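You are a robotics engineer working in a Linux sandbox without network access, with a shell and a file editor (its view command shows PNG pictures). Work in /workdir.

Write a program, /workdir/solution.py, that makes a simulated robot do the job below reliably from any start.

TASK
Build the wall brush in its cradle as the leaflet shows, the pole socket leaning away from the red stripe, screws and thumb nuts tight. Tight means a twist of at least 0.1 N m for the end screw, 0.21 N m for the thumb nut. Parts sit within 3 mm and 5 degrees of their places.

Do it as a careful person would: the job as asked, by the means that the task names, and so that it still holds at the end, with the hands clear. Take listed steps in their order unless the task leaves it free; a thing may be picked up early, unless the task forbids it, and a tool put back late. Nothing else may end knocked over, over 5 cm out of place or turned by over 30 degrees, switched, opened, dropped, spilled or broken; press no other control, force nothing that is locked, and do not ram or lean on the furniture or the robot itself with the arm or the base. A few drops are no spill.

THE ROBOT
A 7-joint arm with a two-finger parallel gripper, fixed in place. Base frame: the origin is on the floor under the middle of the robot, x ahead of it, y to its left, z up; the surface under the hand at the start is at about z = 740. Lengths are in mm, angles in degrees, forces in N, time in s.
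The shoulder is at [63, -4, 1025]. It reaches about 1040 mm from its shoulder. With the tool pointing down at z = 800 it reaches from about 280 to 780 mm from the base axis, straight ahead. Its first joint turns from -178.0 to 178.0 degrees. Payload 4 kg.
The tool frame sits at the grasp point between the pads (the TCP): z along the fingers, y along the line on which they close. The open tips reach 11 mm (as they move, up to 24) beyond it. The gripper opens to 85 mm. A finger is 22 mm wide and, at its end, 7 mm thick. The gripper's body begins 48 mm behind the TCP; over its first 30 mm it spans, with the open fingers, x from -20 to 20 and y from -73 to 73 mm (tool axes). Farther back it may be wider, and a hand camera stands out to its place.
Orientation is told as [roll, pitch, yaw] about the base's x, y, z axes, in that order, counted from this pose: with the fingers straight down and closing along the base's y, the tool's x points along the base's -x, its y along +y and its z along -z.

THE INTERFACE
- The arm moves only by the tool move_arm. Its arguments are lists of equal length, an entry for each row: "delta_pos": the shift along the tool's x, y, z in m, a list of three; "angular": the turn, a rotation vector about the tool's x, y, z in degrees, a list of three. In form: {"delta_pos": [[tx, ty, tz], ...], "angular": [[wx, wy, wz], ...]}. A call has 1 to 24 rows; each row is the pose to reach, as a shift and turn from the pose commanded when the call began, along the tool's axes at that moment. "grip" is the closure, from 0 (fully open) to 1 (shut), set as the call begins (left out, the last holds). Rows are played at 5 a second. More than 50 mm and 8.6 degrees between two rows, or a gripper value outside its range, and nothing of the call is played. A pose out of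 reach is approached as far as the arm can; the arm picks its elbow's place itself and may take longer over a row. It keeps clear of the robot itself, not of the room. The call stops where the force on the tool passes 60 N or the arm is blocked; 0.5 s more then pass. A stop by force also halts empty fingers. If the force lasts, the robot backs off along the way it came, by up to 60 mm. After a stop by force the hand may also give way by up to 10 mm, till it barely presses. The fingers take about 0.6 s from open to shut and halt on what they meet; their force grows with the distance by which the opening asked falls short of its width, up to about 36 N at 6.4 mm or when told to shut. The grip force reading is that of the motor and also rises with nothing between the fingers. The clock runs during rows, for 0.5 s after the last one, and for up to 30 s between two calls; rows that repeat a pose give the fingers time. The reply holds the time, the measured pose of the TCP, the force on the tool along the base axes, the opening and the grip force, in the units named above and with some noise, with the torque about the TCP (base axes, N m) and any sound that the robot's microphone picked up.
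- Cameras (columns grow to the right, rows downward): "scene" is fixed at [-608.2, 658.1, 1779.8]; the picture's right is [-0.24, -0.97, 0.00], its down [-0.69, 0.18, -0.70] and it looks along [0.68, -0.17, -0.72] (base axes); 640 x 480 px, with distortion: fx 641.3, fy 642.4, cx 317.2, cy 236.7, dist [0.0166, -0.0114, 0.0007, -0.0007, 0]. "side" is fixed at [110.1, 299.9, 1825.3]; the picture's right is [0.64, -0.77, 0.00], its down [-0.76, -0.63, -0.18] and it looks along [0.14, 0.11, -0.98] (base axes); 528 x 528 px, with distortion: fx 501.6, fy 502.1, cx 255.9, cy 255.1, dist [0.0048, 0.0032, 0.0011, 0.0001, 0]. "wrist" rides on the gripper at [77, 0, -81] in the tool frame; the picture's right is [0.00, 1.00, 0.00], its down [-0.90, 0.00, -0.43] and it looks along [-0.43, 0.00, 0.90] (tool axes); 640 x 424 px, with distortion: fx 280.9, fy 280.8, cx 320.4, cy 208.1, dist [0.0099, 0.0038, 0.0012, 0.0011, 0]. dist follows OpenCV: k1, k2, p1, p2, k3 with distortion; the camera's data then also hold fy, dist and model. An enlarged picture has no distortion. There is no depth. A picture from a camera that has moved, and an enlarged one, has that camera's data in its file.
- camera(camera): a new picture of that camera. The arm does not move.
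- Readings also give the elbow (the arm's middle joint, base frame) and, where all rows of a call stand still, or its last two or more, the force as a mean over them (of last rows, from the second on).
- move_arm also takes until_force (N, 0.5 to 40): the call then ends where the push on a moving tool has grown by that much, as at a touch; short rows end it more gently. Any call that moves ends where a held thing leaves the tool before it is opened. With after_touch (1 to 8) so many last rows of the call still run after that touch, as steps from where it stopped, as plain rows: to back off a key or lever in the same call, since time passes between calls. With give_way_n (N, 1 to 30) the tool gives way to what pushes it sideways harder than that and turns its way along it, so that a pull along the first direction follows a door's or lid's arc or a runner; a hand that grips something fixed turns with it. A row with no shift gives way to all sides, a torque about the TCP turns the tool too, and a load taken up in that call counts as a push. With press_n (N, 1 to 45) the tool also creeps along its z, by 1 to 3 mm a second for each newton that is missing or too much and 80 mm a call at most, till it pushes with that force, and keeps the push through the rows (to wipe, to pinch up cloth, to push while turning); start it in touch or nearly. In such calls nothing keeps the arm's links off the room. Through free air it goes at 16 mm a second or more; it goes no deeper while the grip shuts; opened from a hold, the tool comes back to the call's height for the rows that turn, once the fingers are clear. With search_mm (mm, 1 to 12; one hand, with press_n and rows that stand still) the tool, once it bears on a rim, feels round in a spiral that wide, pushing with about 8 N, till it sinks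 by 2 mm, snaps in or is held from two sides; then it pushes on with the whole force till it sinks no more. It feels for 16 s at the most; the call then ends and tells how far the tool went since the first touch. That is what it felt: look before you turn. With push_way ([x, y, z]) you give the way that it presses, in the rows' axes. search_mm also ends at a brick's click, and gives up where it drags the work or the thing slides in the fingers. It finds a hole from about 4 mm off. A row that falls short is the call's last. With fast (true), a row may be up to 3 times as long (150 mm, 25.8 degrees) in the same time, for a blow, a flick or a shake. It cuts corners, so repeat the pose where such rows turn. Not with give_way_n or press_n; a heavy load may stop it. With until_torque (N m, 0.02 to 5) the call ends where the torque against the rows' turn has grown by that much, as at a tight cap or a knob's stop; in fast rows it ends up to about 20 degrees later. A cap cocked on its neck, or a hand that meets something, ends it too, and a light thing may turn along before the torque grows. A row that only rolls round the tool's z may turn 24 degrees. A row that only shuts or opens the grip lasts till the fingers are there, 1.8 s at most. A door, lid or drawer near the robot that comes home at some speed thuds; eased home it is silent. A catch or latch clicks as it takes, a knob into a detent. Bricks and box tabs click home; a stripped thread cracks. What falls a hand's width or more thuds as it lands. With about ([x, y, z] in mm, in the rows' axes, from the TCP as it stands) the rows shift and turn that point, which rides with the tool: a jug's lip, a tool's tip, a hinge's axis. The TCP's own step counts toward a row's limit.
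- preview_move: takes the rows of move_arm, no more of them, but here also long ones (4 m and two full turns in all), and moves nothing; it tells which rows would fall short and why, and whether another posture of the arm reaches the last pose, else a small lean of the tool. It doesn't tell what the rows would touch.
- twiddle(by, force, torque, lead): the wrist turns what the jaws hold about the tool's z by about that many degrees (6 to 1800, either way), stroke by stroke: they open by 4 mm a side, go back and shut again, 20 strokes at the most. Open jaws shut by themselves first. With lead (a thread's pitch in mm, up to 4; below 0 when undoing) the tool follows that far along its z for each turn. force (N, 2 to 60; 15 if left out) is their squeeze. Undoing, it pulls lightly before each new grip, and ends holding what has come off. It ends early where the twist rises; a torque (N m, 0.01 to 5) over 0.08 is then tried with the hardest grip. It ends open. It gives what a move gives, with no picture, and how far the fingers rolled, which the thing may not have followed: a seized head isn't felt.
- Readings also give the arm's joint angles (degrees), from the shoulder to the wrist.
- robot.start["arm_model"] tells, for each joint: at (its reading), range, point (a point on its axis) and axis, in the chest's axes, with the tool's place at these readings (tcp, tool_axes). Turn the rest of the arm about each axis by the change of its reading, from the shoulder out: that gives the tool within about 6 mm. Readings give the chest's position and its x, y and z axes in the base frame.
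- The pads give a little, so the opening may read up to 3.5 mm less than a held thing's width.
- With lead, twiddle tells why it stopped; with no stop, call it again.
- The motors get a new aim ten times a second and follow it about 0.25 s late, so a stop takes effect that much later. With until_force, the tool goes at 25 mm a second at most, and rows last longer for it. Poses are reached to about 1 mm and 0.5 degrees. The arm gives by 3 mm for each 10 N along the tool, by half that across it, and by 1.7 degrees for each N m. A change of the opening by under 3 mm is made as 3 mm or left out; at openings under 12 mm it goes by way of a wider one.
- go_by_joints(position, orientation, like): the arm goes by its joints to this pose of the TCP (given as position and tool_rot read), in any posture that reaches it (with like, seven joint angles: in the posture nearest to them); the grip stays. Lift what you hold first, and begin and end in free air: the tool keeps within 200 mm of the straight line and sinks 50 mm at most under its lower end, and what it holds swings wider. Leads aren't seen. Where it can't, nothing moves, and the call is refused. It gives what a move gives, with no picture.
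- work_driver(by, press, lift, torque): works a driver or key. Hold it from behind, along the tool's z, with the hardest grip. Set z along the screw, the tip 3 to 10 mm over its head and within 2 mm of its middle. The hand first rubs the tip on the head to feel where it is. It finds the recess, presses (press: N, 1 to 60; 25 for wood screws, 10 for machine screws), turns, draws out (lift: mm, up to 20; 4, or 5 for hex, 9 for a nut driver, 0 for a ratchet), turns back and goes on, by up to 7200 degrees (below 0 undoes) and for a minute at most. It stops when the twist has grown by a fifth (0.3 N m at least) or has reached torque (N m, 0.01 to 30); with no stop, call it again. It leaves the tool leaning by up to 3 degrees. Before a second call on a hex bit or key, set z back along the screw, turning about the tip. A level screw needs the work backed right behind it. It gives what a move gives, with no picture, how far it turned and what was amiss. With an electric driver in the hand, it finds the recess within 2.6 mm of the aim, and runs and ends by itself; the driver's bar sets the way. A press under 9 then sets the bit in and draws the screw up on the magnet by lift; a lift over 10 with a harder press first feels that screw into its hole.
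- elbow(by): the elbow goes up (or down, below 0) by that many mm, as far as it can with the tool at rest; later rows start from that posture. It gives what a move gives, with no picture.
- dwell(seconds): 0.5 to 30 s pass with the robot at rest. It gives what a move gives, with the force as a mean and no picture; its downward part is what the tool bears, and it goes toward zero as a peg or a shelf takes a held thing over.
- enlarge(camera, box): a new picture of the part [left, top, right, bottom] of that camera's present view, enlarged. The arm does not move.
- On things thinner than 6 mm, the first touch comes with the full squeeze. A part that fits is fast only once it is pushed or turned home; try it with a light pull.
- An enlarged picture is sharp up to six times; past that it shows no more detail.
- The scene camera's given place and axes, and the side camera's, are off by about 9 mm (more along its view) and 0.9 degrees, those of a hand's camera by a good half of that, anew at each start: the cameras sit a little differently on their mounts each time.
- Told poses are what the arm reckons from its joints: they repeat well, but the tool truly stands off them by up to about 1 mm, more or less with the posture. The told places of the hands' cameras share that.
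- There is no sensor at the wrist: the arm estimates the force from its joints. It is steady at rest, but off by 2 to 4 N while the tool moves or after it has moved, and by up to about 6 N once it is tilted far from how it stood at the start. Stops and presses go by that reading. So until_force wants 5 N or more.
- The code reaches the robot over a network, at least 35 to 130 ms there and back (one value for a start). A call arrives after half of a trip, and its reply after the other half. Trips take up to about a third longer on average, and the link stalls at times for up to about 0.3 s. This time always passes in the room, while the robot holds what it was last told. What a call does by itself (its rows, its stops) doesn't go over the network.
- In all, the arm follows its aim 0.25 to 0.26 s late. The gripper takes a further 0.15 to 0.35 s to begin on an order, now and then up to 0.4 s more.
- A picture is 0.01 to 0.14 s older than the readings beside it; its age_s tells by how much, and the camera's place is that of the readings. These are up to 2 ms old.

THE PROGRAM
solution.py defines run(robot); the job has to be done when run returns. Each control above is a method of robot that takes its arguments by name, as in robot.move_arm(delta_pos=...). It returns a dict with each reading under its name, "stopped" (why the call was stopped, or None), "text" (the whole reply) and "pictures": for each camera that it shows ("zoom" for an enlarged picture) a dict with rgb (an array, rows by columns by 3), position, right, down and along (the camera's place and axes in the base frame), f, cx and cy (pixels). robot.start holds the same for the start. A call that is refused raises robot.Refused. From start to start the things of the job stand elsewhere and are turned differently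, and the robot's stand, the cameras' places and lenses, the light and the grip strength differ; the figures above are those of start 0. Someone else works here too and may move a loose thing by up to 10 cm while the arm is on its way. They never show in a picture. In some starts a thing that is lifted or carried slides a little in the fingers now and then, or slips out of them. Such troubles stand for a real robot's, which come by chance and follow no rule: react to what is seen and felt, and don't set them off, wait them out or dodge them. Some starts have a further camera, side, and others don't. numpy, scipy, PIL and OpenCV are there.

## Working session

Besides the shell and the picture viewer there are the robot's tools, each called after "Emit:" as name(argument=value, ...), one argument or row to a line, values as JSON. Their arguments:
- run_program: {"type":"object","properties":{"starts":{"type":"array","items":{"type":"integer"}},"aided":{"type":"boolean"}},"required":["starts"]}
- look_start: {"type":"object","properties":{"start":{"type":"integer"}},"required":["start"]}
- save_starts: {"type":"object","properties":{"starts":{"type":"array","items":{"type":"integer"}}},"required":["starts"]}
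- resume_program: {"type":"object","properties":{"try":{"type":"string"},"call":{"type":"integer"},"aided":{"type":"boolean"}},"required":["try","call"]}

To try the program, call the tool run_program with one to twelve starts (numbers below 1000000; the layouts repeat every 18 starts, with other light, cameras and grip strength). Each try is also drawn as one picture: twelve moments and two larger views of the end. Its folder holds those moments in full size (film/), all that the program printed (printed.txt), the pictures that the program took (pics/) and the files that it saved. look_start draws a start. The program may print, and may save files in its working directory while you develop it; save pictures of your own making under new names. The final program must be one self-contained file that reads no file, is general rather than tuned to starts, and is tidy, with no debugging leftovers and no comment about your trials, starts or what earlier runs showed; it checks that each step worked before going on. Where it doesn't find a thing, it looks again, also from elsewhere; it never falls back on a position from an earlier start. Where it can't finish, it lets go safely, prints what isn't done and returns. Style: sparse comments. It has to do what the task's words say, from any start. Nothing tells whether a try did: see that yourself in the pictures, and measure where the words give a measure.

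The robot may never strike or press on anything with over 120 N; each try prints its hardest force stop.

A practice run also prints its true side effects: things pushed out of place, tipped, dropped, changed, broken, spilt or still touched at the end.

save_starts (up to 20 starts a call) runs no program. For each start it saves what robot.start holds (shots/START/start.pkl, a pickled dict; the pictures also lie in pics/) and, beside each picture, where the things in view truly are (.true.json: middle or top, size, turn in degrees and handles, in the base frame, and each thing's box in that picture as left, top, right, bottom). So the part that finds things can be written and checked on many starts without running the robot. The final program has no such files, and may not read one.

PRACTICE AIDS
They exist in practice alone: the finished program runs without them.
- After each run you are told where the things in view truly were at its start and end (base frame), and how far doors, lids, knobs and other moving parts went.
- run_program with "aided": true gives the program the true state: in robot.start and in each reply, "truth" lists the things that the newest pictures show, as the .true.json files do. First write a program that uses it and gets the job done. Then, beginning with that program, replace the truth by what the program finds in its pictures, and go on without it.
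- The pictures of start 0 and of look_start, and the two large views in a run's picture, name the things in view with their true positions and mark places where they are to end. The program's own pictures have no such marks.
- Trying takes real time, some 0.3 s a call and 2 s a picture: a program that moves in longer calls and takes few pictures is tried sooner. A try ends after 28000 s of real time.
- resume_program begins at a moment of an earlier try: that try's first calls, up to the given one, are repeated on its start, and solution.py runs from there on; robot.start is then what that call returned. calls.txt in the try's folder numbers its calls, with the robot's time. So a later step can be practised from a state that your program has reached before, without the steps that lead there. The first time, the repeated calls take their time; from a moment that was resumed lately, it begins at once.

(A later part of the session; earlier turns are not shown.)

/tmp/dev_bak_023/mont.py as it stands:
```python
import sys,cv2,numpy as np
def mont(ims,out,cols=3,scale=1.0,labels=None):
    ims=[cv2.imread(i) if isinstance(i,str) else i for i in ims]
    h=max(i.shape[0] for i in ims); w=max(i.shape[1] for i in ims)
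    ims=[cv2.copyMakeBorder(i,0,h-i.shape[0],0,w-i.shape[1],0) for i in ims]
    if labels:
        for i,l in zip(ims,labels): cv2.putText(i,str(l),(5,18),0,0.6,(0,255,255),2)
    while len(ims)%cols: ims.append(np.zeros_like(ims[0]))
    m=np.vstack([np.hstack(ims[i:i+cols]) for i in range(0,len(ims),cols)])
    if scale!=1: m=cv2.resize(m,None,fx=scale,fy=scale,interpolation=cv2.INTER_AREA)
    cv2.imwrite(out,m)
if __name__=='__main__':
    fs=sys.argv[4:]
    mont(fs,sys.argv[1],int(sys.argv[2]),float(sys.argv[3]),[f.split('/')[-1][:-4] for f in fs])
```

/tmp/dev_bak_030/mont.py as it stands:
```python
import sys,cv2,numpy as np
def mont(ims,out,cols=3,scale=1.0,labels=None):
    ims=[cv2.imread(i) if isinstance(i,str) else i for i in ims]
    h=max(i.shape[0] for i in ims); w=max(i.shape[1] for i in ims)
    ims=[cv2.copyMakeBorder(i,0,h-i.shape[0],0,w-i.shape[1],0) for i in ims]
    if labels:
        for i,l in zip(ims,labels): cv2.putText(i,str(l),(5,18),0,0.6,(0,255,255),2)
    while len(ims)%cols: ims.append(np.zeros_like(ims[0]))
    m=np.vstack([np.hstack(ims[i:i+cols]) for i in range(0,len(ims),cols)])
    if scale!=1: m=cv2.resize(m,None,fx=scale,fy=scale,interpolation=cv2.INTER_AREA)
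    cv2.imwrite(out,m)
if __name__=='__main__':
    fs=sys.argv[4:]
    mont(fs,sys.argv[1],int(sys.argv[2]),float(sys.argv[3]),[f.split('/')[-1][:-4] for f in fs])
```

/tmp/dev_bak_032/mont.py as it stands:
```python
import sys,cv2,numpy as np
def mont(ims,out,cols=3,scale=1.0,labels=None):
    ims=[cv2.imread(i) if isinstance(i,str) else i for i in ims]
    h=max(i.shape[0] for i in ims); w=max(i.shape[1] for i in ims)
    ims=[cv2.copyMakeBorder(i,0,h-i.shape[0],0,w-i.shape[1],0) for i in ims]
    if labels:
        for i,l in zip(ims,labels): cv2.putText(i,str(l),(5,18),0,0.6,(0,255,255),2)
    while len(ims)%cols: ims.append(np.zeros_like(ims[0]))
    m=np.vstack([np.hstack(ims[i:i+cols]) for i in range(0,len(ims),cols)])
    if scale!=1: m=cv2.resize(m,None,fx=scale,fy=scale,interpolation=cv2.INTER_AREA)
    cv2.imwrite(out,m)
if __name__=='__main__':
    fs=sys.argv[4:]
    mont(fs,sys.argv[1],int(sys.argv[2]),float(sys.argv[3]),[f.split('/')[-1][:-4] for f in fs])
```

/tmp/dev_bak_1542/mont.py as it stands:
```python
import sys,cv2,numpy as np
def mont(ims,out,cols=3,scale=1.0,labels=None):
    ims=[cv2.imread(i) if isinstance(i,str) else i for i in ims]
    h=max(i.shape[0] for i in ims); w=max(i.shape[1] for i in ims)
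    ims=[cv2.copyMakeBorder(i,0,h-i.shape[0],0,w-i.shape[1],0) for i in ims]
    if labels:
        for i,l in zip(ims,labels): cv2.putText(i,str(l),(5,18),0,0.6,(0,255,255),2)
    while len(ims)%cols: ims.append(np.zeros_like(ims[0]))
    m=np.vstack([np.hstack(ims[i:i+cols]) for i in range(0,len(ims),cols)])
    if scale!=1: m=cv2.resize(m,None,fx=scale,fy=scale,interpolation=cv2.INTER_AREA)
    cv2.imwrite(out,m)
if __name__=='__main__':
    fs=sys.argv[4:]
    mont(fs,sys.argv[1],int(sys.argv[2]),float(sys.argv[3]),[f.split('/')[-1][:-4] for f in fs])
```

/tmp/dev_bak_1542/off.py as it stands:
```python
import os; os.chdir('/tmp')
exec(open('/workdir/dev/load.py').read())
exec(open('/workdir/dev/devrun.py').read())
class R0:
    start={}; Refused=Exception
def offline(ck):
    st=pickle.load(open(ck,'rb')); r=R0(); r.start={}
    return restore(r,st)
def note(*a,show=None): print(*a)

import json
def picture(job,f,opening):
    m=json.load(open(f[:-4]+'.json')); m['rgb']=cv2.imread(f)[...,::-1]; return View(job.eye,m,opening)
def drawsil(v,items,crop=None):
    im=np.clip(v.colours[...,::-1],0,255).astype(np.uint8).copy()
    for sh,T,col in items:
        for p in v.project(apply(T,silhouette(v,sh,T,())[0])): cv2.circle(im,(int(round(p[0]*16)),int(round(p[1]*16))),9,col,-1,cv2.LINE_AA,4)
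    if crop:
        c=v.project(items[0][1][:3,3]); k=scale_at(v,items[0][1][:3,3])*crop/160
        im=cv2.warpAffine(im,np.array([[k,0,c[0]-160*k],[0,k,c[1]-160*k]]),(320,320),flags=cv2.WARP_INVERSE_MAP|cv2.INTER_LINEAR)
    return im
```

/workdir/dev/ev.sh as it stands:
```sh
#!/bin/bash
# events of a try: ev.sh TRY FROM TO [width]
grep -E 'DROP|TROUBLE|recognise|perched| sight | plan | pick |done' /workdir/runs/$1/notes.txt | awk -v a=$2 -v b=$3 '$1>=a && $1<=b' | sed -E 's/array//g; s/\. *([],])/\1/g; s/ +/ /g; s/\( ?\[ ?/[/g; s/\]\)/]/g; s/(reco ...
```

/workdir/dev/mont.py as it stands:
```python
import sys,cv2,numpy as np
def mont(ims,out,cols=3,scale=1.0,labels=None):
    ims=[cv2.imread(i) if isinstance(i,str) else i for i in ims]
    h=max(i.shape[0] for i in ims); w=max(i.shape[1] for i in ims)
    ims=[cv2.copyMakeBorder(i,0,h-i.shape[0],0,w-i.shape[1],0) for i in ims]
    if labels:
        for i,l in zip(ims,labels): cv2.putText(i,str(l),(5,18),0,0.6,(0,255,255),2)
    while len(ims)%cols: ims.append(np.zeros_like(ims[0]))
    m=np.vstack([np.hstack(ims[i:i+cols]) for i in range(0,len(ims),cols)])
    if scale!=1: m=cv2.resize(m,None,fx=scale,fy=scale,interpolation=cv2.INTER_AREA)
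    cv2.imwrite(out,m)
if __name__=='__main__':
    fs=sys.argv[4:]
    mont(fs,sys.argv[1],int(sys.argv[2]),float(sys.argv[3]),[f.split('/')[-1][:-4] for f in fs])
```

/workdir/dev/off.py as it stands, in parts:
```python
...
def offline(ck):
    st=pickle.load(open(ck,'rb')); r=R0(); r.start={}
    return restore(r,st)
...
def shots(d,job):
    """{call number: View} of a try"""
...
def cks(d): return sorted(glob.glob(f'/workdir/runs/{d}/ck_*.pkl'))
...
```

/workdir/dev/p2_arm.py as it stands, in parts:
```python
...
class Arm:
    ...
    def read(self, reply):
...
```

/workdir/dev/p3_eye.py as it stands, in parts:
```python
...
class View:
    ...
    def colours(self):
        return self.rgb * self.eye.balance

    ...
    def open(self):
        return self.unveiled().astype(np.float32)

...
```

```bash
cd /workdir; for d in runs/033_*; do echo "== $d"; grep -E "DROP|perched|TROUBLE|END" $d/notes.txt | cut -c1-210 | head -14; done
```

```text
== runs/033_start73
48 DROP frame [ -0.5 -20.4  96. ] 11
48 TROUBLE the frame it slipped from the fingers 
55 perched [(0.93, 0, array([367., 385., 766.]), 10), (0.93, 0, array([367., 385., 766.]), 10), (0.92, 0, array([367., 385., 766.]), 10), (0.89, 0, array([367., 385., 766.]), 10)] [true [ 1.6 -0.8  0.5] y-0 t10
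231 DROP back [ -5.6  33.7 112. ] 13
231 TROUBLE the back it slipped from the fingers 
277 DROP screw [-89.8 -39.  202.2] 17
277 TROUBLE the screw at -136 mm it slipped from the fingers 
340 TROUBLE the screw at -136 mm the screw does not stand in its hole 
347 perched [(0.86, 1, array([297., 494., 807.]), 0), (0.75, 1, array([286., 469., 807.]), 0), (0.65, 1, array([287., 455., 748.]), 0), (0.63, 1, array([302., 442., 748.]), 0)] [true [ 0.8  0.8 -1.4] y63 t82]
394 TROUBLE the screw at 136 mm it slipped from the fingers 
405 perched [(0.86, 1, array([369., 386., 807.]), 0), (0.85, 1, array([369., 402., 748.]), 0), (0.82, 1, array([368., 397., 752.]), 0), (0.64, 1, array([395., 358., 807.]), 0)] [true [ 26.5 -72.1 -68.4] y145 t8
500 END []
== runs/033_start74
227 DROP screw [-122.6   13.5  110.1] 4
227 TROUBLE the screw at -136 mm it slipped from the fingers 
302 DROP screw [143.5 -32.3 108.8] 12
302 TROUBLE the screw at 136 mm it slipped from the fingers 
350 DROP socket [ 71.   38.1 137.9] 8
350 TROUBLE the socket it slipped from the fingers 
364 TROUBLE the socket it slipped from the fingers 
399 DROP thumb nut [-54.7   0.3 129.5] 4
399 TROUBLE the thumb nut at -54 mm it slipped from the fingers 
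406 perched [(0.41, 1, array([464., 452., 766.]), 2), (0.4, 1, array([502., 407., 756.]), 3), (0.39, 1, array([457., 452., 774.]), 8), (0.39, 1, array([461., 460., 743.]), 9)] [true [182.2  88.9 -25.6] y-0 t90]
456 perched [(0.64, 1, array([647., 541., 740.]), 5), (0.53, 1, array([675., 615., 841.]), 11), (0.43, 0, array([656., 549., 742.]), 9), (0.42, 1, array([648., 544., 740.]), 10)] [true [-0.1 -0.4  0.1] y0 t90]
456 TROUBLE the thumb nut at 54 mm the fallen thumb nut cannot be reached 
461 TROUBLE the thumb nut at 54 mm the fallen thumb nut cannot be reached 
470 perched [(0.59, 1, array([645., 542., 739.]), 5), (0.42, 1, array([628., 603., 760.]), 3), (0.42, 0, array([652., 555., 743.]), 16), (0.41, 2, array([652., 546., 751.]), 32)] [true [-0.  -0.6  0.8] y-0 t90]
== runs/033_start75
52 DROP frame [-0.  0. 96.] 4
52 TROUBLE the frame it slipped from the fingers 
57 perched [(0.97, 0, array([466., 387., 789.]), 0), (0.96, 0, array([466., 387., 789.]), 0), (0.96, 0, array([466., 387., 789.]), 0), (0.95, 0, array([466., 387., 789.]), 0)] [true [0.3 0.2 0.3] y0 t0]
216 DROP back [ -1.4  26.4 112. ] 17
216 TROUBLE the back it slipped from the fingers 
256 perched [(0.55, 1, array([427., 382., 752.]), 0), (0.39, 1, array([341., 327., 752.]), 0)] [true [  9.4 -77.  -13.3] y-33 t82]
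276 DROP screw [-83.4 -25.7 104.9] 9
276 TROUBLE the screw at -136 mm it slipped from the fingers 
301 perched [(0.9, 1, array([453., 383., 752.]), 0), (0.88, 1, array([454., 383., 748.]), 0), (0.87, 1, array([444., 385., 807.]), 0), (0.61, 1, array([426., 403., 807.]), 0)] [true [-89.   18.2 -13.3] y-163 t8
301 TROUBLE the screw at -136 mm the screw cannot be reached 
312 perched [(0.9, 1, array([539., 387., 748.]), 0), (0.79, 1, array([379., 448., 807.]), 0), (0.7, 1, array([527., 380., 807.]), 0), (0.68, 1, array([523., 403., 748.]), 0)] [true [-174.6   13.6   -9.7] y-165 
326 perched [(0.8, 1, array([569., 283., 807.]), 0), (0.58, 1, array([601., 314., 807.]), 0), (0.48, 1, array([580., 282., 748.]), 0), (0.36, 1, array([618., 292., 748.]), 0)] [true [142.5 -60.  -68.3] y-100 t8
364 perched [(0.43, 1, array([587., 144., 752.]), 0), (0.41, 1, array([589., 144., 748.]), 0), (0.4, 1, array([454., 181., 748.]), 0), (0.31, 1, array([457., 181., 752.]), 0)] [true [125.2  79.4 -13.3] y-41 t82
463 perched [(0.93, 1, array([457., 385., 752.]), 0), (0.92, 1, array([458., 385., 748.]), 0), (0.87, 1, array([443., 386., 807.]), 0), (0.59, 1, array([425., 404., 807.]), 0)] [true [-93.4  16.5 -13.3] y-162 t
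== runs/033_start76
69 DROP white block [-115.    15.8   76. ] 3
69 TROUBLE the white block at -96 mm it slipped from the fingers 
76 perched [(1.04, 0, array([399., 501., 792.]), 1), (1.03, 0, array([399., 501., 792.]), 1), (0.99, 0, array([399., 501., 792.]), 1), (0.99, 0, array([399., 501., 792.]), 1)] [true [-0.9  0.6  0.4] y1 t0]
111 TROUBLE the black block at -48 mm it slipped from the fingers 
230 TROUBLE the back it slipped from the fingers 
358 DROP thumb nut [-50.2 -24.  114.5] 2
358 TROUBLE the thumb nut at -54 mm it slipped from the fingers 
365 perched [(0.75, 0, array([403., 397., 746.]), 39), (0.52, 1, array([361., 457., 739.]), 5), (0.52, 1, array([363., 461., 777.]), 5), (0.49, 1, array([361., 458., 740.]), 9)] [true [ 0.4  0.1 -0.4] y0 t41]
445 END []
== runs/033_start77
64 DROP white block [-148.4    1.2   75.9] 7
64 TROUBLE the white block at -96 mm it slipped from the fingers 
75 TROUBLE the white block at -96 mm the fingers met something at the fallen white block 
87 TROUBLE the white block at -96 mm the fingers met something at the fallen white block 
114 TROUBLE the white block at -96 mm go_by_joints was refused: it found no way there; nothing moved 
120 TROUBLE recovering go_by_joints was refused: it found no way there; nothing moved 
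124 TROUBLE recovering go_by_joints was refused: it found no way there; nothing moved 
128 TROUBLE recovering go_by_joints was refused: it found no way there; nothing moved 
132 TROUBLE recovering go_by_joints was refused: it found no way there; nothing moved 
201 TROUBLE the black block at -48 mm it slipped from the fingers 
218 perched [(0.57, 0, array([358., 536., 747.]), 14), (0.54, 3, array([354., 547., 776.]), 2), (0.52, 3, array([353., 550., 756.]), 2), (0.52, 0, array([355., 541., 747.]), 5)] [true [-77.   11.8  -9.5] y86 t8
244 perched [(0.7, 2, array([353., 546., 742.]), 5), (0.66, 0, array([353., 546., 741.]), 1), (0.57, 1, array([356., 550., 738.]), 4), (0.48, 0, array([353., 544., 756.]), 1)] [true [-73.6   7.   -2.6] y-51 t81
244 TROUBLE the black block at -48 mm the fallen black block cannot be reached 
257 perched [(0.58, 0, array([358., 538., 747.]), 13), (0.58, 0, array([358., 538., 747.]), 13), (0.54, 3, array([354., 549., 766.]), 2), (0.52, 2, array([348., 551., 749.]), 18)] [true [-77.3  10.6  -9.7] y86 
== runs/033_start78
71 DROP white block [-113.6   -7.8   76. ] 20
71 TROUBLE the white block at -96 mm it slipped from the fingers 
76 TROUBLE the white block at -96 mm the white block cannot be reached 
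81 TROUBLE the white block at -96 mm the white block cannot be reached 
104 TROUBLE the white block at -96 mm the fingers did not close on the white block 
121 perched [(0.65, 0, array([179., 292., 733.]), 4), (0.64, 0, array([178., 290., 731.]), 1), (0.63, 0, array([183., 297., 739.]), 11), (0.62, 0, array([187., 301., 750.]), 18)] [true [100.  148.   52.3] y-18 
133 perched [(0.57, 3, array([179., 289., 758.]), 1), (0.56, 3, array([180., 289., 765.]), 1), (0.54, 3, array([178., 284., 740.]), 0), (0.51, 0, array([164., 326., 724.]), 17)] [true [ 98.7 150.1  26.9] y-18 t
165 perched [(0.88, 0, array([357., 424., 754.]), 0), (0.81, 3, array([354., 433., 754.]), 2), (0.8, 3, array([361., 425., 768.]), 4), (0.78, 1, array([351., 477., 735.]), 8)] [true [-84.5  16.6 -14. ] y14 t0]
173 perched [(0.77, 1, array([359., 477., 742.]), 11), (0.76, 3, array([425., 351., 778.]), 2), (0.65, 0, array([325., 460., 804.]), 22), (0.65, 0, array([325., 460., 802.]), 21)] [true [-84.6 -33.9   5.9] y-62
173 TROUBLE the black block at -48 mm the fallen black block cannot be reached 
180 perched [(0.64, 0, array([353., 488., 773.]), 33), (0.62, 1, array([421., 335., 729.]), 17), (0.56, 0, array([437., 368., 745.]), 1), (0.54, 2, array([410., 343., 734.]), 15)] [true [-71.  -38.6 -29. ] y14 
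193 perched [(0.64, 0, array([385., 441., 839.]), 1), (0.6, 2, array([405., 417., 766.]), 6), (0.55, 1, array([396., 426., 770.]), 4), (0.52, 1, array([340., 483., 774.]), 4)] [true [-113.5   -0.8  -98.6] y14 t
204 perched [(0.81, 1, array([428., 345., 743.]), 2), (0.65, 0, array([441., 379., 791.]), 2), (0.63, 0, array([426., 360., 764.]), 5), (0.59, 0, array([432., 384., 791.]), 14)] [true [-156.8   94.9    4.3] y14
204 TROUBLE the black block at -48 mm the fallen black block cannot be reached 
== runs/033_start79
238 DROP screw [-157.7   -1.4  109. ] 6
238 TROUBLE the screw at -136 mm it slipped from the fingers 
305 DROP screw [147.1 -10.2 110.3] 7
305 TROUBLE the screw at 136 mm it slipped from the fingers 
372 DROP socket [ 87.1  37.1 110.6] 5
372 TROUBLE the socket it slipped from the fingers 
450 TROUBLE the socket the socket could not be taken 
527 TROUBLE the socket the socket could not be taken 
604 TROUBLE the socket the socket could not be taken 
681 TROUBLE the socket the socket could not be taken 
758 TROUBLE the socket the socket could not be taken 
761 END ['the socket', 'the thumb nut at -54 mm']
== runs/033_start80
78 DROP white block [-116.4   18.8   76. ] 7
78 TROUBLE the white block at -96 mm it slipped from the fingers 
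94 perched [(0.89, 1, array([339., 589., 753.]), 32), (0.89, 1, array([339., 589., 753.]), 32), (0.88, 1, array([339., 589., 753.]), 32), (0.86, 1, array([339., 589., 753.]), 32)] [true [ 0.6  0.5 -1.6] y-0 t48
150 DROP black block [-96.9 -23.9 106. ] 6
150 TROUBLE the black block at -48 mm it slipped from the fingers 
157 perched [(0.78, 0, array([366., 443., 765.]), 2), (0.76, 0, array([338., 477., 742.]), 0), (0.74, 0, array([371., 444., 742.]), 0), (0.71, 0, array([327., 464., 779.]), 13)] [true [-83.3   1.9 -21.3] y55 t9
166 perched [(0.74, 0, array([428., 354., 743.]), 4), (0.69, 3, array([423., 349., 751.]), 3), (0.58, 1, array([421., 414., 743.]), 7), (0.53, 1, array([436., 381., 800.]), 6)] [true [-144.1   90.     1.1] y54 
166 TROUBLE the black block at -48 mm the black block cannot be reached 
173 perched [(0.73, 2, array([382., 461., 741.]), 12), (0.64, 0, array([381., 432., 780.]), 9), (0.63, 0, array([381., 432., 780.]), 9), (0.58, 1, array([378., 435., 792.]), 2)] [true [-96.9 -13.8   6.3] y25 t9
173 TROUBLE the black block at -48 mm the fallen black block cannot be reached 
180 perched [(0.77, 0, array([422., 364., 739.]), 11), (0.67, 0, array([336., 499., 759.]), 37), (0.58, 3, array([421., 359., 765.]), 2), (0.5, 1, array([451., 372., 785.]), 4)] [true [-142.6   84.7    5. ] y58
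180 TROUBLE the black block at -48 mm the black block cannot be reached 
187 perched [(0.78, 0, array([370., 439., 831.]), 1), (0.77, 1, array([432., 404., 745.]), 10), (0.65, 0, array([377., 442., 744.]), 1), (0.64, 1, array([461., 373., 748.]), 11)] [true [-87.9   5.5 -86.8] y-35 
197 perched [(0.62, 0, array([413., 372., 775.]), 18), (0.6, 1, array([422., 414., 739.]), 8), (0.57, 0, array([425., 395., 790.]), 27), (0.53, 1, array([340., 482., 762.]), 4)] [true [-136.7   77.1  -30. ] y55
== runs/033_start81
245 perched [(0.85, 1, array([362., 463., 807.]), 0), (0.52, 1, array([396., 470., 807.]), 0), (0.49, 1, array([365., 471., 752.]), 0), (0.46, 1, array([342., 474., 752.]), 0)] [true [ 303.  -177.8  -68.3] y108
254 perched [(0.57, 1, array([377., 542., 748.]), 0), (0.56, 1, array([376., 542., 752.]), 0), (0.56, 1, array([367., 544., 807.]), 0), (0.48, 1, array([470., 463., 748.]), 0)] [true [ 287.7 -257.2   -9.7] y-68
254 TROUBLE the screw at -136 mm the screw cannot be reached 
261 perched [(0.54, 1, array([312., 497., 748.]), 0), (0.54, 1, array([336., 475., 748.]), 0), (0.52, 1, array([326., 510., 807.]), 0), (0.43, 1, array([393., 477., 807.]), 0)] [true [ 353.2 -211.6   -9.7] y-67
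272 perched [(0.77, 1, array([294., 418., 752.]), 0), (0.76, 1, array([294., 418., 748.]), 0), (0.46, 1, array([414., 481., 748.]), 0), (0.44, 1, array([407., 466., 807.]), 0)] [true [ 242.7 -271.5  -13.3] y-15
279 TROUBLE the screw at -136 mm the fingers did not close on the screw 
290 perched [(0.41, 1, array([291., 416., 748.]), 0), (0.37, 1, array([268., 393., 748.]), 0), (0.34, 1, array([292., 416., 752.]), 0), (0.34, 1, array([269., 393., 752.]), 0)] [true [ 245.5 -269.2   -9.7] y-13
292 TROUBLE recovering there is no place to look from 
305 DROP screw [-50.2  11.6 138.2] 21
305 TROUBLE the screw at -136 mm it slipped from the fingers 
360 TROUBLE the screw at 136 mm there is no place to look from 
383 TROUBLE the screw at 136 mm there is no place to look from 
384 END ['the screw at 136 mm', 'the socket']
== runs/033_start84
43 TROUBLE the frame it slipped from the fingers 
48 perched [(0.97, 0, array([363., 242., 751.]), 0), (0.94, 0, array([363., 242., 751.]), 0), (0.89, 0, array([363., 242., 751.]), 0), (0.55, 0, array([351., 261., 751.]), 1)] [true [-0.6 -0.1  0.8] y-0 t0]
62 DROP frame [  3.3 -12.5  96. ] 13
62 TROUBLE the frame it slipped from the fingers 
68 perched [(0.94, 0, array([402., 339., 764.]), 10), (0.94, 0, array([402., 339., 764.]), 10), (0.92, 0, array([402., 339., 764.]), 10), (0.9, 0, array([402., 339., 764.]), 10)] [true [-0.4 -0.1  0.7] y0 t10]
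242 DROP back [-24.1  -1.1 112. ] 9
242 TROUBLE the back it slipped from the fingers 
254 TROUBLE the back the back cannot be reached 
278 TROUBLE the back the back is not seen in the fingers 
282 TROUBLE recovering the back is not seen in the fingers 
285 TROUBLE recovering the back is not seen in the fingers 
288 TROUBLE recovering the back is not seen in the fingers 
291 TROUBLE recovering the back is not seen in the fingers 
324 TROUBLE the back the back did not go home 
== runs/033_start87
69 DROP white block [-120.9   12.7   76. ] 3
69 TROUBLE the white block at -96 mm it slipped from the fingers 
76 perched [(1.04, 0, array([389., 508., 792.]), 0), (1.03, 0, array([389., 508., 792.]), 0), (1.0, 0, array([389., 508., 792.]), 0), (0.99, 0, array([389., 508., 792.]), 0)] [true [-0.2  1.9 -0. ] y0 t0]
116 DROP black block [-117.4   13.1  106. ] 8
116 TROUBLE the black block at -48 mm it slipped from the fingers 
268 TROUBLE the black block at 48 mm the black block cannot be reached 
274 END ['the black block at 48 mm', 'the white block at 96 mm']
== runs/033_start89
273 DROP screw [-135.4    5.3  261.5] 18
273 TROUBLE the screw at -136 mm it slipped from the fingers 
320 DROP screw [154.1   4.2 110.3] 2
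320 TROUBLE the screw at 136 mm it slipped from the fingers 
327 perched [(0.86, 1, array([472.,  61., 807.]), 0), (0.6, 1, array([494., 130., 807.]), 0), (0.45, 1, array([431., 100., 758.]), 0), (0.43, 1, array([429., 102., 748.]), 0)] [true [-0.9 -1.4 -1.3] y58 t80]
366 DROP socket [ 12.6   9.5 139. ] 11
366 TROUBLE the socket it slipped from the fingers 
429 DROP thumb nut [ 11.9 -35.6 174.4] 14
429 TROUBLE the thumb nut at -54 mm it slipped from the fingers 
435 TROUBLE the thumb nut at -54 mm the fallen thumb nut cannot be reached 
441 TROUBLE the thumb nut at -54 mm the fallen thumb nut cannot be reached 
447 TROUBLE the thumb nut at -54 mm the fallen thumb nut cannot be reached 
453 TROUBLE the thumb nut at -54 mm the fallen thumb nut cannot be reached 
459 TROUBLE the thumb nut at -54 mm the fallen thumb nut cannot be reached 
```

```bash
cd /workdir; dev/ev.sh 033_start77 201 260 170; echo; dev/ev.sh 033_start78 150 175 170; echo; dev/ev.sh 033_start80 150 167 170; echo; dev/ev.sh 033_start87 116 200 170
```

```text
201 TROUBLE the black block at -48 mm it slipped from the fingers 
204 recognise [(0.57, 2, [279, 554]), (0.54, 1, [278, 559])
206 recognise [(0.65, 2, [278, 554]), (0.55, 1, [277, 558])
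206 == done recovery 366.80 64
206 plan fallen black block (47
210 sight fallen black block 0.25 [true [-1.3 -2.1 0.3] y1 t81]
212 recognise [(0.69, 0, [198, 446]), (0.53, 3, [189, 425])
214 recognise [(0.1, 2, [259, 432])
218 perched [(0.57, 0, [358, 536, 747], 14), (0.54, 3, [354, 547, 776], 2) true [-77. 11.8 -9.5] y86 t81]
222 recognise [(0.64, 3, [273, 558]), (0.58, 0, [275, 556])
224 recognise [(0.59, 3, [276, 557]), (0.51, 0, [275, 555])
224 plan fallen black block (74
230 sight fallen black block 0.43 [true [-2. 15.5 -2.7] y-77 t81]
232 recognise [(0.57, 0, [279, 550]), (0.47, 2, [279, 555])
234 recognise [(0.67, 2, [279, 554]), (0.46, 0, [279, 550])
234 plan fallen black block (48
238 sight fallen black block 0.22 [true [-1.5 -2. 0.2] y0 t81]
240 recognise [(0.53, 3, [188, 426]), (0.51, 0, [275, 557])
244 perched [(0.7, 2, [353, 546, 742], 5), (0.66, 0, [353, 546, 741], 1) true [-73.6 7. -2.6] y-51 t81]
244 plan fallen black block None
244 TROUBLE the black block at -48 mm the fallen black block cannot be reached 
247 recognise [(0.69, 3, [267, 554]), (0.5, 0, [309, 447])
249 recognise [(0.57, 2, [279, 555]), (0.53, 0, [276, 553])
249 == done recovery 490.60 126
249 plan fallen black block (47
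251 sight fallen black block 0.22 [true [-1.4 -1.8 0.3] y0 t81]
253 recognise [(0.53, 3, [187, 427]), (0.49, 0, [280, 550])
257 perched [(0.58, 0, [358, 538, 747], 13), (0.58, 0, [358, 538, 747], 13) true [-77.3 10.6 -9.7] y86 t81]

156 == done the white block at -96 mm 308.10 87
156 plan black block (41
159 sight black block 0.34 [true [0.8 0.3 0] y0 t0]
161 recognise [(0.51, 0, [326, 316]), (0.5, 0, [239, 403])
165 perched [(0.88, 0, [357, 424, 754], 0), (0.81, 3, [354, 433, 754], 2) true [-84.5 16.6 -14] y14 t0]
165 plan black block (38
167 sight black block 0.37 [true [-81.5 19.1 -14] y14 t0]
169 recognise [(0.53, 0, [336, 314]), (0.44, 1, [336, 312])
173 perched [(0.77, 1, [359, 477, 742], 11), (0.76, 3, [425, 351, 778], 2) true [-84.6 -33.9 5.9] y-62 t0]
173 plan fallen black block None
173 TROUBLE the black block at -48 mm the fallen black block cannot be reached 

150 DROP black block [-96.9 -23.9 106] 6
150 TROUBLE the black block at -48 mm it slipped from the fingers 
153 recognise [(0.54, 0, [152, 356]), (0.53, 2, [283, 438])
157 perched [(0.78, 0, [366, 443, 765], 2), (0.76, 0, [338, 477, 742], 0) true [-83.3 1.9 -21.3] y55 t90]
157 == done recovery 293.00 63
157 plan black block (0
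160 sight black block 0.34 [true [-84.4 7.5 -21.2] y55 t90]
162 recognise [(0.49, 1, [275, 442]), (0.44, 0, [269, 441])
166 perched [(0.74, 0, [428, 354, 743], 4), (0.69, 3, [423, 349, 751], 3) true [-144.1 90. 1.1] y54 t90]
166 plan black block None
166 TROUBLE the black block at -48 mm the black block cannot be reached 

116 DROP black block [-117.4 13.1 106] 8
116 TROUBLE the black block at -48 mm it slipped from the fingers 
120 recognise [(0.65, 1, [431, 550]), (0.61, 2, [431, 546])
123 recognise [(0.68, 1, [431, 551]), (0.56, 2, [427, 553])
123 == done recovery 220.40 47
123 plan fallen black block None
126 sight fallen black block 0.73 [true [-0.1 1.5 -0.2] y0 t81]
129 pick fallen black block 46.10
137 plan black block (4
141 sight black block 1.00 [true [-0.7 1.2 0] y-0 t0]
144 pick black block 36.00
159 == done the black block at -48 mm 287.20 53
159 plan yellow block (0
166 sight yellow block 0.99 [true [-0.5 1.1 0] y-0 t0]
169 pick yellow block 36.00
184 == done the yellow block at 0 mm 327.40 54
184 plan fallen black block (20
189 sight fallen black block 0.30 [true [-0.4 1.7 0.1] y-0 t81]
191 recognise [(0.53, 2, [99, 566]), (0.53, 0, [101, 573])
193 recognise [(0.58, 0, [98, 570]), (0.48, 3, [104, 582])
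195 recognise [(0.57, 2, [100, 567]), (0.54, 1, [102, 568])
195 plan fallen black block (20
```

```bash
cd /workdir/runs; python3 ../dev/mont.py /tmp/m.png 3 0.8 033_start77/fit_0210_sight.jpg 033_start77/fit_0206_recognise.jpg 033_start78/fit_0159_sight.jpg 033_start78/fit_0161_recognise.jpg 033_start80/fit_0153_recognise.jpg 033_start87/fit_0189_sight.jpg; sed -n 1,12p 033_start78/notes.txt | cut -c1-200
```

```text
0 mode 3
34 calibrated [-5.8  3.8  1.8  0.3 -0.   0.4] [364.  435.  740.    0.    0.  -45.1] 1.00 8
34 chart tool block [0.78, 0.41, 0.32, 0.22] 
34 chart back [0.88, 0.62, 0.6, 0.59] [true [1.3 0.4 0.5] y-0 t0]
34 chart frame [0.78, 0.54, 0.46, 0.46] [true [0.6 0.3 0.8] y0 t0]
34 chart socket [0.87, 0.46, 0.46, 0.27] [true [ 0.9 -0.8  0.3] y0 t0]
34 chart yellow block [0.82, 0.37, 0.23, 0.17] [true [ 0.3  1.7 -0. ] y-0 t0]
34 chart white block [0.93, 0.89, 0.29, 0.28, 0.22] [true [0.6 0.6 0. ] y0 t0] [true [ 0.6 -0.   0. ] y0 t0]
34 chart frame rest [0.5, 0.18, 0.18, 0.13] [true [ 0.6 -0.1 -0. ] y0 t0]
34 chart black block [0.76, 0.74, 0.33, 0.24, 0.21] [true [ 0.1  0.  -0. ] y0 t0] [true [0.3 0.2 0. ] y-1 t0]
34 chart screw block [0.92, 0.52, 0.51, 0.15] [true [ 0.6 -0.8  0. ] y0 t0]
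34 chart thumb nut [0.82, 0.8, 0.13, 0.1, 0.1] [true [0.7 0.3 0.5] y-0 t0] [true [0.5 0.7 0.5] y-0 t0]
```

View /tmp/m.png

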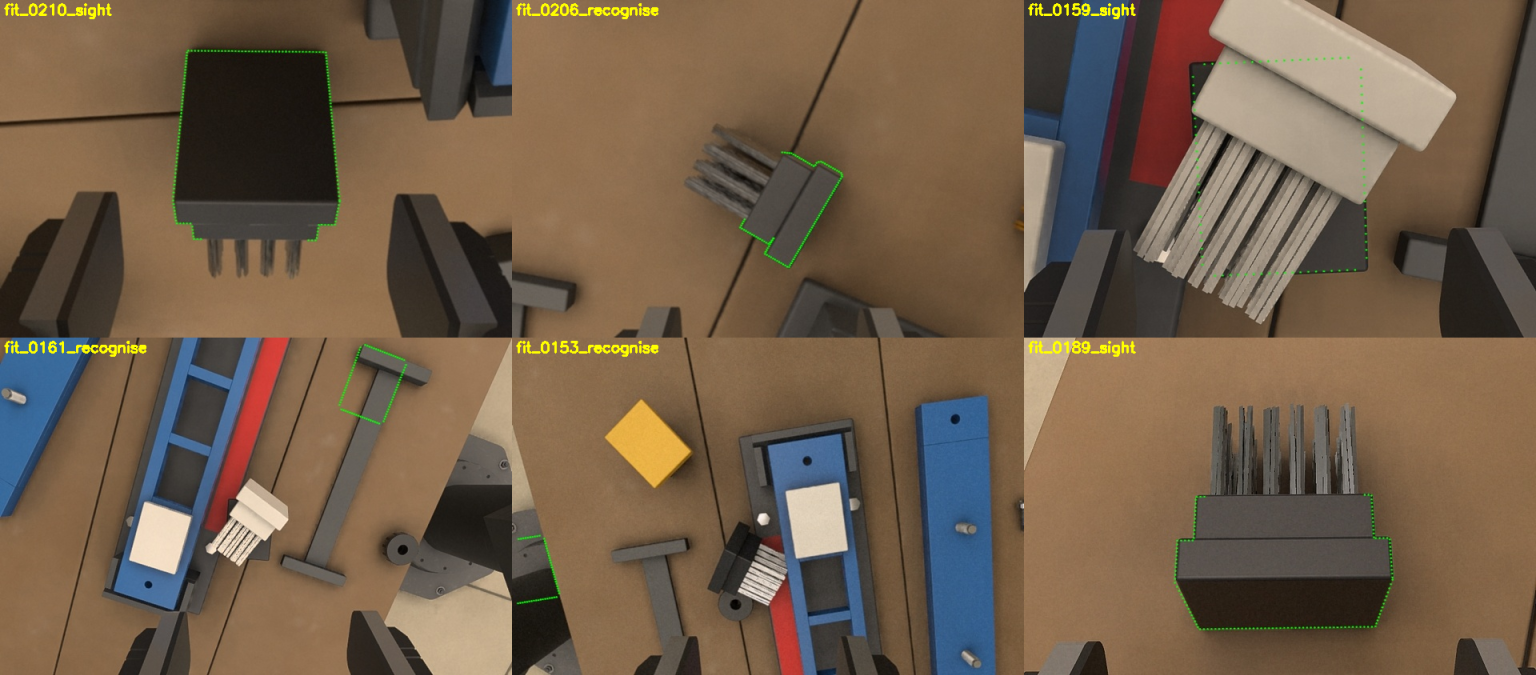

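```bash
cd /workdir; cat > /tmp/t10.py <<'E'
import glob
exec(open('/workdir/dev/off.py').read())
for d,n,pts in (('033_start77',210,[(320,150),(240,200),(400,100),(320,262),(100,200),(200,200)]),('033_start87',189,[(320,330),(240,340),(320,280),(320,220),(320,375)])):
    job=offline(cks(d)[0]); v=shots(d,job)[n]
    print([v.colours[y,x].round() for x,y in pts])
E
python3 /tmp/t10.py; dev/ev.sh 033_start89 366 440 170; dev/ev.sh 033_start75 216 262 170
```

```text
366 DROP socket [ 12.6 9.5 139] 11
366 TROUBLE the socket it slipped from the fingers 
369 recognise [(0.75, 1, [542, 205]), (0.67, 2, [536, 205])
371 recognise [(0.78, 1, [541, 204]), (0.72, 2, [541, 204])
371 == done recovery 708.50 111
371 plan fallen socket (29
377 sight fallen socket 0.44 [true [-1.2 -0.9 4.4] y0 t75]
379 recognise [(0.75, 1, [542, 203]), (0.62, 2, [540, 203])
381 recognise [(0.65, 1, [541, 203]), (0.52, 2, [540, 203])
381 plan fallen socket (31
384 sight fallen socket 0.48 [true [-0.5 -1.5 4.6] y-0 t75]
387 pick fallen socket 28.90
397 plan socket (8
400 sight socket 0.95 [true [-0.4 -1.3 0.3] y-0 t0]
403 pick socket 28.90
416 == done the socket 792.50 120
416 plan thumb nut (1
420 sight thumb nut 1.00 [true [-0.1 -0. 0.5] y0 t0]
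424 pick thumb nut 27.60
429 DROP thumb nut [ 11.9 -35.6 174.4] 14
429 TROUBLE the thumb nut at -54 mm it slipped from the fingers 
432 recognise [(0.74, 2, [359, 299]), (0.7, 0, [360, 298])
435 recognise [(0.83, 2, [359, 299]), (0.68, 0, [358, 299])
435 == done recovery 823.20 124
435 plan fallen thumb nut None
435 TROUBLE the thumb nut at -54 mm the fallen thumb nut cannot be reached 
438 recognise [(0.81, 2, [359, 299]), (0.71, 0, [359, 299])
216 DROP back [ -1.4 26.4 112] 17
216 TROUBLE the back it slipped from the fingers 
219 recognise [(1.03, 0, [589, 433]), (0.73, 0, [581, 448])
219 == done recovery 368.10 43
219 plan back (0
223 sight back 0.99 [true [-0.1 0.5 0.5] y0 t0]
226 pick back 50.10
244 == done the back 412.20 44
244 plan screw None
248 sight screw 0.35 [true [79.4 -6.9 -1.3] y165 t82]
250 recognise [(0.58, 1, [436, 306]), (0.26, 1, [354, 213])
252 recognise [(0.53, 1, [435, 305]), (-0.25, 0, [442, 314])
256 perched [(0.55, 1, [427, 382, 752], 0), (0.39, 1, [341, 327, 752], 0) true [ 9.4 -77. -13.3] y-33 t82]
256 plan screw None
258 sight screw 0.30 [true [ 14.5 -78.5 -13.3] y-17 t82]
260 recognise [(0.41, 1, [435, 304]), (0.28, 0, [434, 241])
262 recognise [(0.56, 1, [435, 305]), (-0.2, 0, [442, 314])
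262 plan screw (28Traceback (most recent call last):
  File "/tmp/t10.py", line 4, in <module>
    job=offline(cks(d)[0]); v=shots(d,job)[n]
                              ~~~~~~~~~~~~^^^
  File "<string>", line 31, in __missing__
KeyError: 210
```

```bash
cd /workdir; cat > /tmp/t10.py <<'E'
import glob
exec(open('/workdir/dev/off.py').read())
for d,n,pts in (('033_start77',205,[(320,150),(240,200),(400,100),(320,262),(100,200),(200,200)]),('033_start87',189,[(320,330),(240,340),(320,280),(320,220),(320,375)])):
    job=offline(cks(d)[0]); S=shots(d,job); print([k for k in S.files if abs(k-n)<8]); v=S[n]
    print([v.colours[y,x].round() for x,y in pts])
E
python3 /tmp/t10.py; cd runs; python3 ../dev/mont.py /tmp/m.png 3 0.8 033_start89/fit_0377_sight.jpg 033_start89/fit_0435_recognise.jpg 033_start74/fit_0456_perched.jpg 033_start75/fit_0262_recognise.jpg $(ls 033_start75/fit_026[4-7]_sight.jpg | head -1) $(ls 033_start79/fit_038*_sight.jpg | head -1); grep -E "^(26[2-9]|27[0-6]) " 033_start75/notes.txt | cut -c1-170
```

```text
[199, 201, 205, 207, 209, 211]
[array([28., 22., 16.], dtype=float32), array([34., 27., 22.], dtype=float32), array([24., 20., 15.], dtype=float32), array([68., 64., 61.], dtype=float32), array([144., 112.,  80.], dtype=float32), array([123.,  95.,  70.], dtype=float32)]
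[184, 189, 191, 193, 195]
[array([43., 33., 22.], dtype=float32), array([41., 29., 19.], dtype=float32), array([89., 84., 78.], dtype=float32), array([87., 80., 75.], dtype=float32), array([85., 65., 45.], dtype=float32)]
262 recognise [(0.56, 1, array([435., 305.])), (-0.2, 0, array([442., 314.]))]
262 plan screw (28, 16, array([ 14. ,  -0. ,  26.6,  18.8,  -0. , 179. ]))
265 sight screw 0.92 [-0.1 -1.6  0.   0.   0.  -0.3] [true [-0.2  0.5 -1.3] y-118 t82]
270 pick screw 10.40 43.60 [1.4 0.2 0.6] [-0.   0.2 -0.2 -0.1 -0.3 -0.3]
272 outline 0.59 [-1.3 -0.6  0.2 -0.   0.8  1.6] [true [ 0.9  1.  -0.9] y-120 t81]
276 DROP screw [-83.4 -25.7 104.9] 9
276 TROUBLE the screw at -136 mm it slipped from the fingers 
```

View /tmp/m.png

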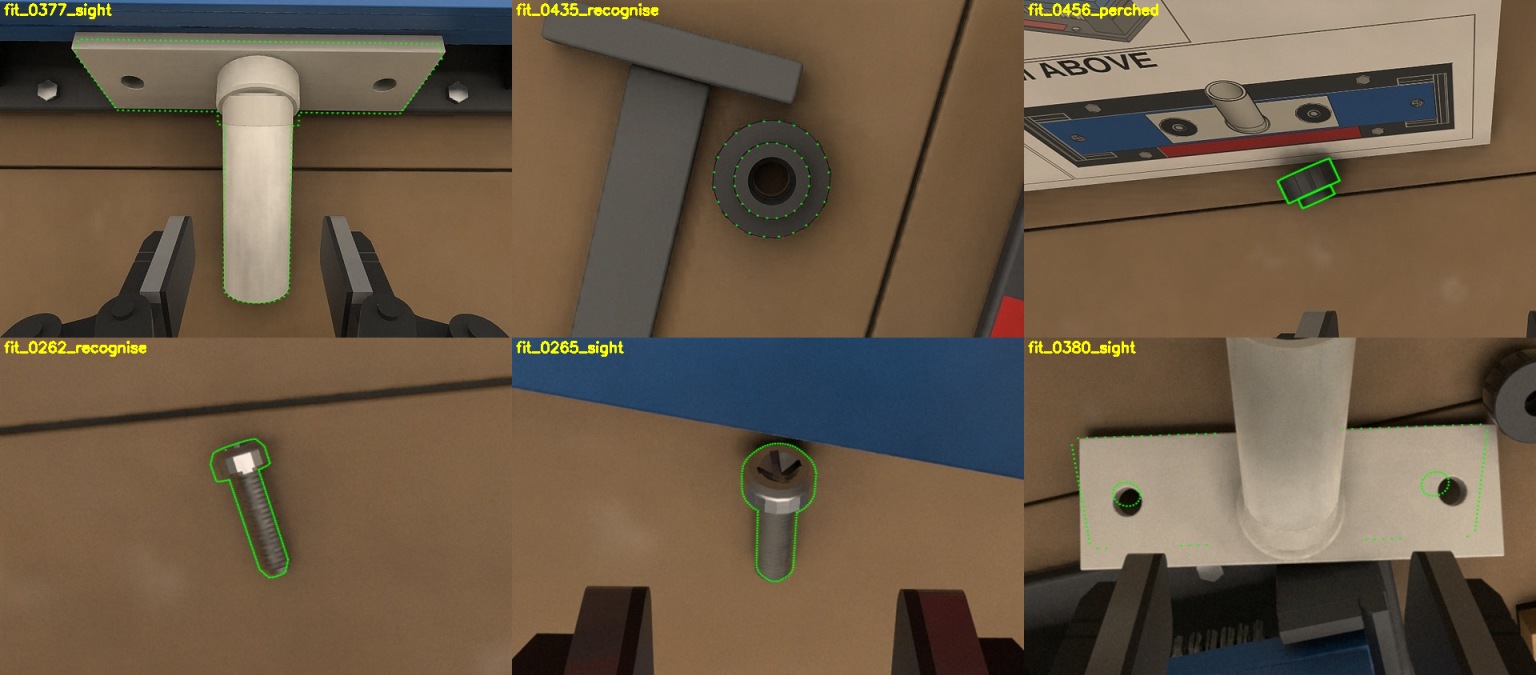

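```bash
cd /workdir; awk '$1>=104 && $1<=140' runs/033_start77/moves.txt | sed -E 's/ +/ /g; s/ F\[[^]]*\] M\[[^]]*\]//' | cut -c1-215 | awk 'NR<=14 || NR>=27'; cat runs/03[23]*/notes.txt | grep " pick " | sed -E 's/^[0-9]+ pick ([a-z ]+) ([0-9.]+) .*/\1:\2/' | awk -F: '{printf "%s:%.0f\n",$1,$2}' | sort | uniq -c | tr '\n' ';'
```

```text
104 move_arm 3 [ 0.9 -0.6 0.5] [ 0.4 -0. -0.1] -> [300.7, 566.4, 770.6] [0.2, 40.8, -138.4] w64.1 q[105.6, 57.3, 42.0, 108.6, -149.2, 10.1, 100.5] 
105 move_arm 3 [ 0.8 -0.4 0.8] [ 0.1 0.2 -0.2] -> [301.5, 566.0, 770.2] [0.3, 40.8, -138.4] w64.4 q[105.5, 57.4, 42.0, 108.6, -149.0, 10.2, 100.3] 
106 move_arm 3 [ 0.8 -1. 0.4] [ 0.2 0.2 -0.2] -> [301.4, 565.9, 770.1] [0.4, 40.8, -138.1] w64.4 q[105.5, 57.4, 42.2, 108.8, -148.7, 10.6, 100.2] 
107 move_arm 3 [ 0.9 -1. 0.4] [ 0.1 0.2 -0.1] -> [301.5, 565.9, 769.7] [0.9, 41.0, -137.8] w64.7 q[106.0, 57.8, 42.6, 108.7, -148.8, 10.4, 100.0] 
108 move_arm 3 [ 1.1 -1.1 0.2] [0.3 0. 0. ] -> [300.2, 566.9, 770.2] [0.5, 40.9, -137.9] w64.4 q[105.9, 57.6, 42.4, 108.6, -148.5, 10.4, 99.8] 
109 move_arm 3 [1. 0.1 0.6] [0.1 0.1 0. ] -> [300.2, 567.0, 770.2] [0.6, 40.9, -138.0] w64.7 q[105.8, 57.6, 42.3, 108.5, -148.3, 10.1, 99.6] 
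110 move_arm 5 [0. 0. 0.] [0. 0. 0.] -> [302.9, 560.3, 772.9] [1.3, 40.8, -138.1] w46.5 q[106.0, 57.1, 42.6, 109.1, -148.0, 9.7, 99.5] 
111 move_arm 4 [ 9.1 0.2 -10.6] [0. 0. 0.] -> [302.7, 560.0, 773.6] [0.4, 39.9, -138.4] w46.5 q[104.4, 55.9, 41.1, 109.1, -146.3, 9.5, 99.2] 
112 move_arm 14 [ 112.2 7.7 -160.9] [ 10.1 -19.2 40.6] -> [295.7, 556.8, 980.4] [-29.4, 11.4, -174.4] w46.5 q[45.2, 27.6, -27.1, 95.4, -165.6, -29.1, 111.7] 
113 elbow 0 [0] [0] -> [295.8, 556.6, 980.4] [-29.5, 11.4, -174.5] w46.5 q[45.3, 27.6, -27.0, 95.5, -165.6, -28.9, 111.6] 
115 move_arm 7 [ 8.9 -21.7 -38.4] [0. 0. 0.] -> [296.6, 557.0, 1024.7] [-29.5, 11.4, -174.5] w46.5 q[37.4, 27.3, -39.5, 90.5, -158.1, -37.5, 105.8] 
116 move_arm 14 [-47.7 52. 68.4] [-19.2 1.7 -85.9] -> [266.9, 542.4, 932.1] [23.5, 19.2, -85.7] w46.5 q[53.5, 34.3, -37.8, 98.5, -118.4, -45.6, 145.7] 
117 elbow 0 [0] [0] -> [266.9, 542.9, 932.2] [23.4, 19.3, -85.7] w46.5 q[59.8, 31.8, -27.4, 98.7, -125.2, -40.8, 150.1] 
118 move_arm 14 [-42.7 -59.6 65.6] [ -5. -18.7 -86. ] -> [251.2, 533.4, 875.9] [31.3, -13.9, -44.8] w46.5 q[50.2, 55.3, -63.7, 99.1, -91.6, -77.8, 175.3] 
135 move_arm 6 [ -0. 0. -42.] [0. 0. 0.] -> [231.1, 522.3, 833.7] [31.9, -14.1, -44.9] w58.8 q[53.1, 58.9, -61.3, 103.5, -87.2, -77.8, 166.8] 
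136 move_arm 5 [0. 0. 0.] [0. 0. 0.] -> [231.1, 522.4, 833.5] [31.9, -14.1, -44.9] w52.1 q[53.1, 58.9, -61.3, 103.5, -87.2, -77.8, 166.8] 
137 move_arm 14 [-32.7 52. -79.4] [ 5.9 7.9 61.1] -> [237.7, 517.6, 933.2] [21.3, 22.9, -95.5] w52.1 q[38.1, 60.4, -88.1, 103.6, -88.2, -87.8, 118.2] 
138 elbow 0 [0] [0] -> [238.1, 517.8, 933.6] [21.4, 22.7, -95.3] w52.1 q[74.5, 26.3, -10.9, 104.7, -132.1, -35.7, 140.5] 
139 move_arm 14 [-4.8 11.9 2.6] [14.1 -4.2 85.3] -> [249.9, 511.3, 932.9] [-28.1, 11.1, 175.5] w52.1 q[60.7, 23.3, -13.9, 110.0, -153.0, -19.3, 82.9] 
140 move_arm 14 [10.8 5.3 -1.1] [ -1.9 -14.4 85.5] -> [260.3, 505.1, 933.1] [-5.1, -35.0, 97.3] w52.1 q[25.8, 30.9, -46.8, 112.4, -150.1, -13.9, 6.9] 
     24 back:50;      1 back:51;     48 black block:36;      4 black block:46;      1 fallen black block:46;      2 fallen socket:29;      1 fallen thumb nut:27;      1 fallen thumb nut:28;      3 fallen white block:46;     28 frame:50;      1 screw:0;     30 screw:10;     25 screw:11;      3 screw:26;      1 screw:7;      9 screwdriver:27;      6 socket:27;      2 socket:28;      9 socket:29;      7 thumb nut:27;     25 thumb nut:28;     52 white block:36;      1 white block:46;      1 yellow block:0;     22 yellow block:36;      2 yellow block:46;
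```

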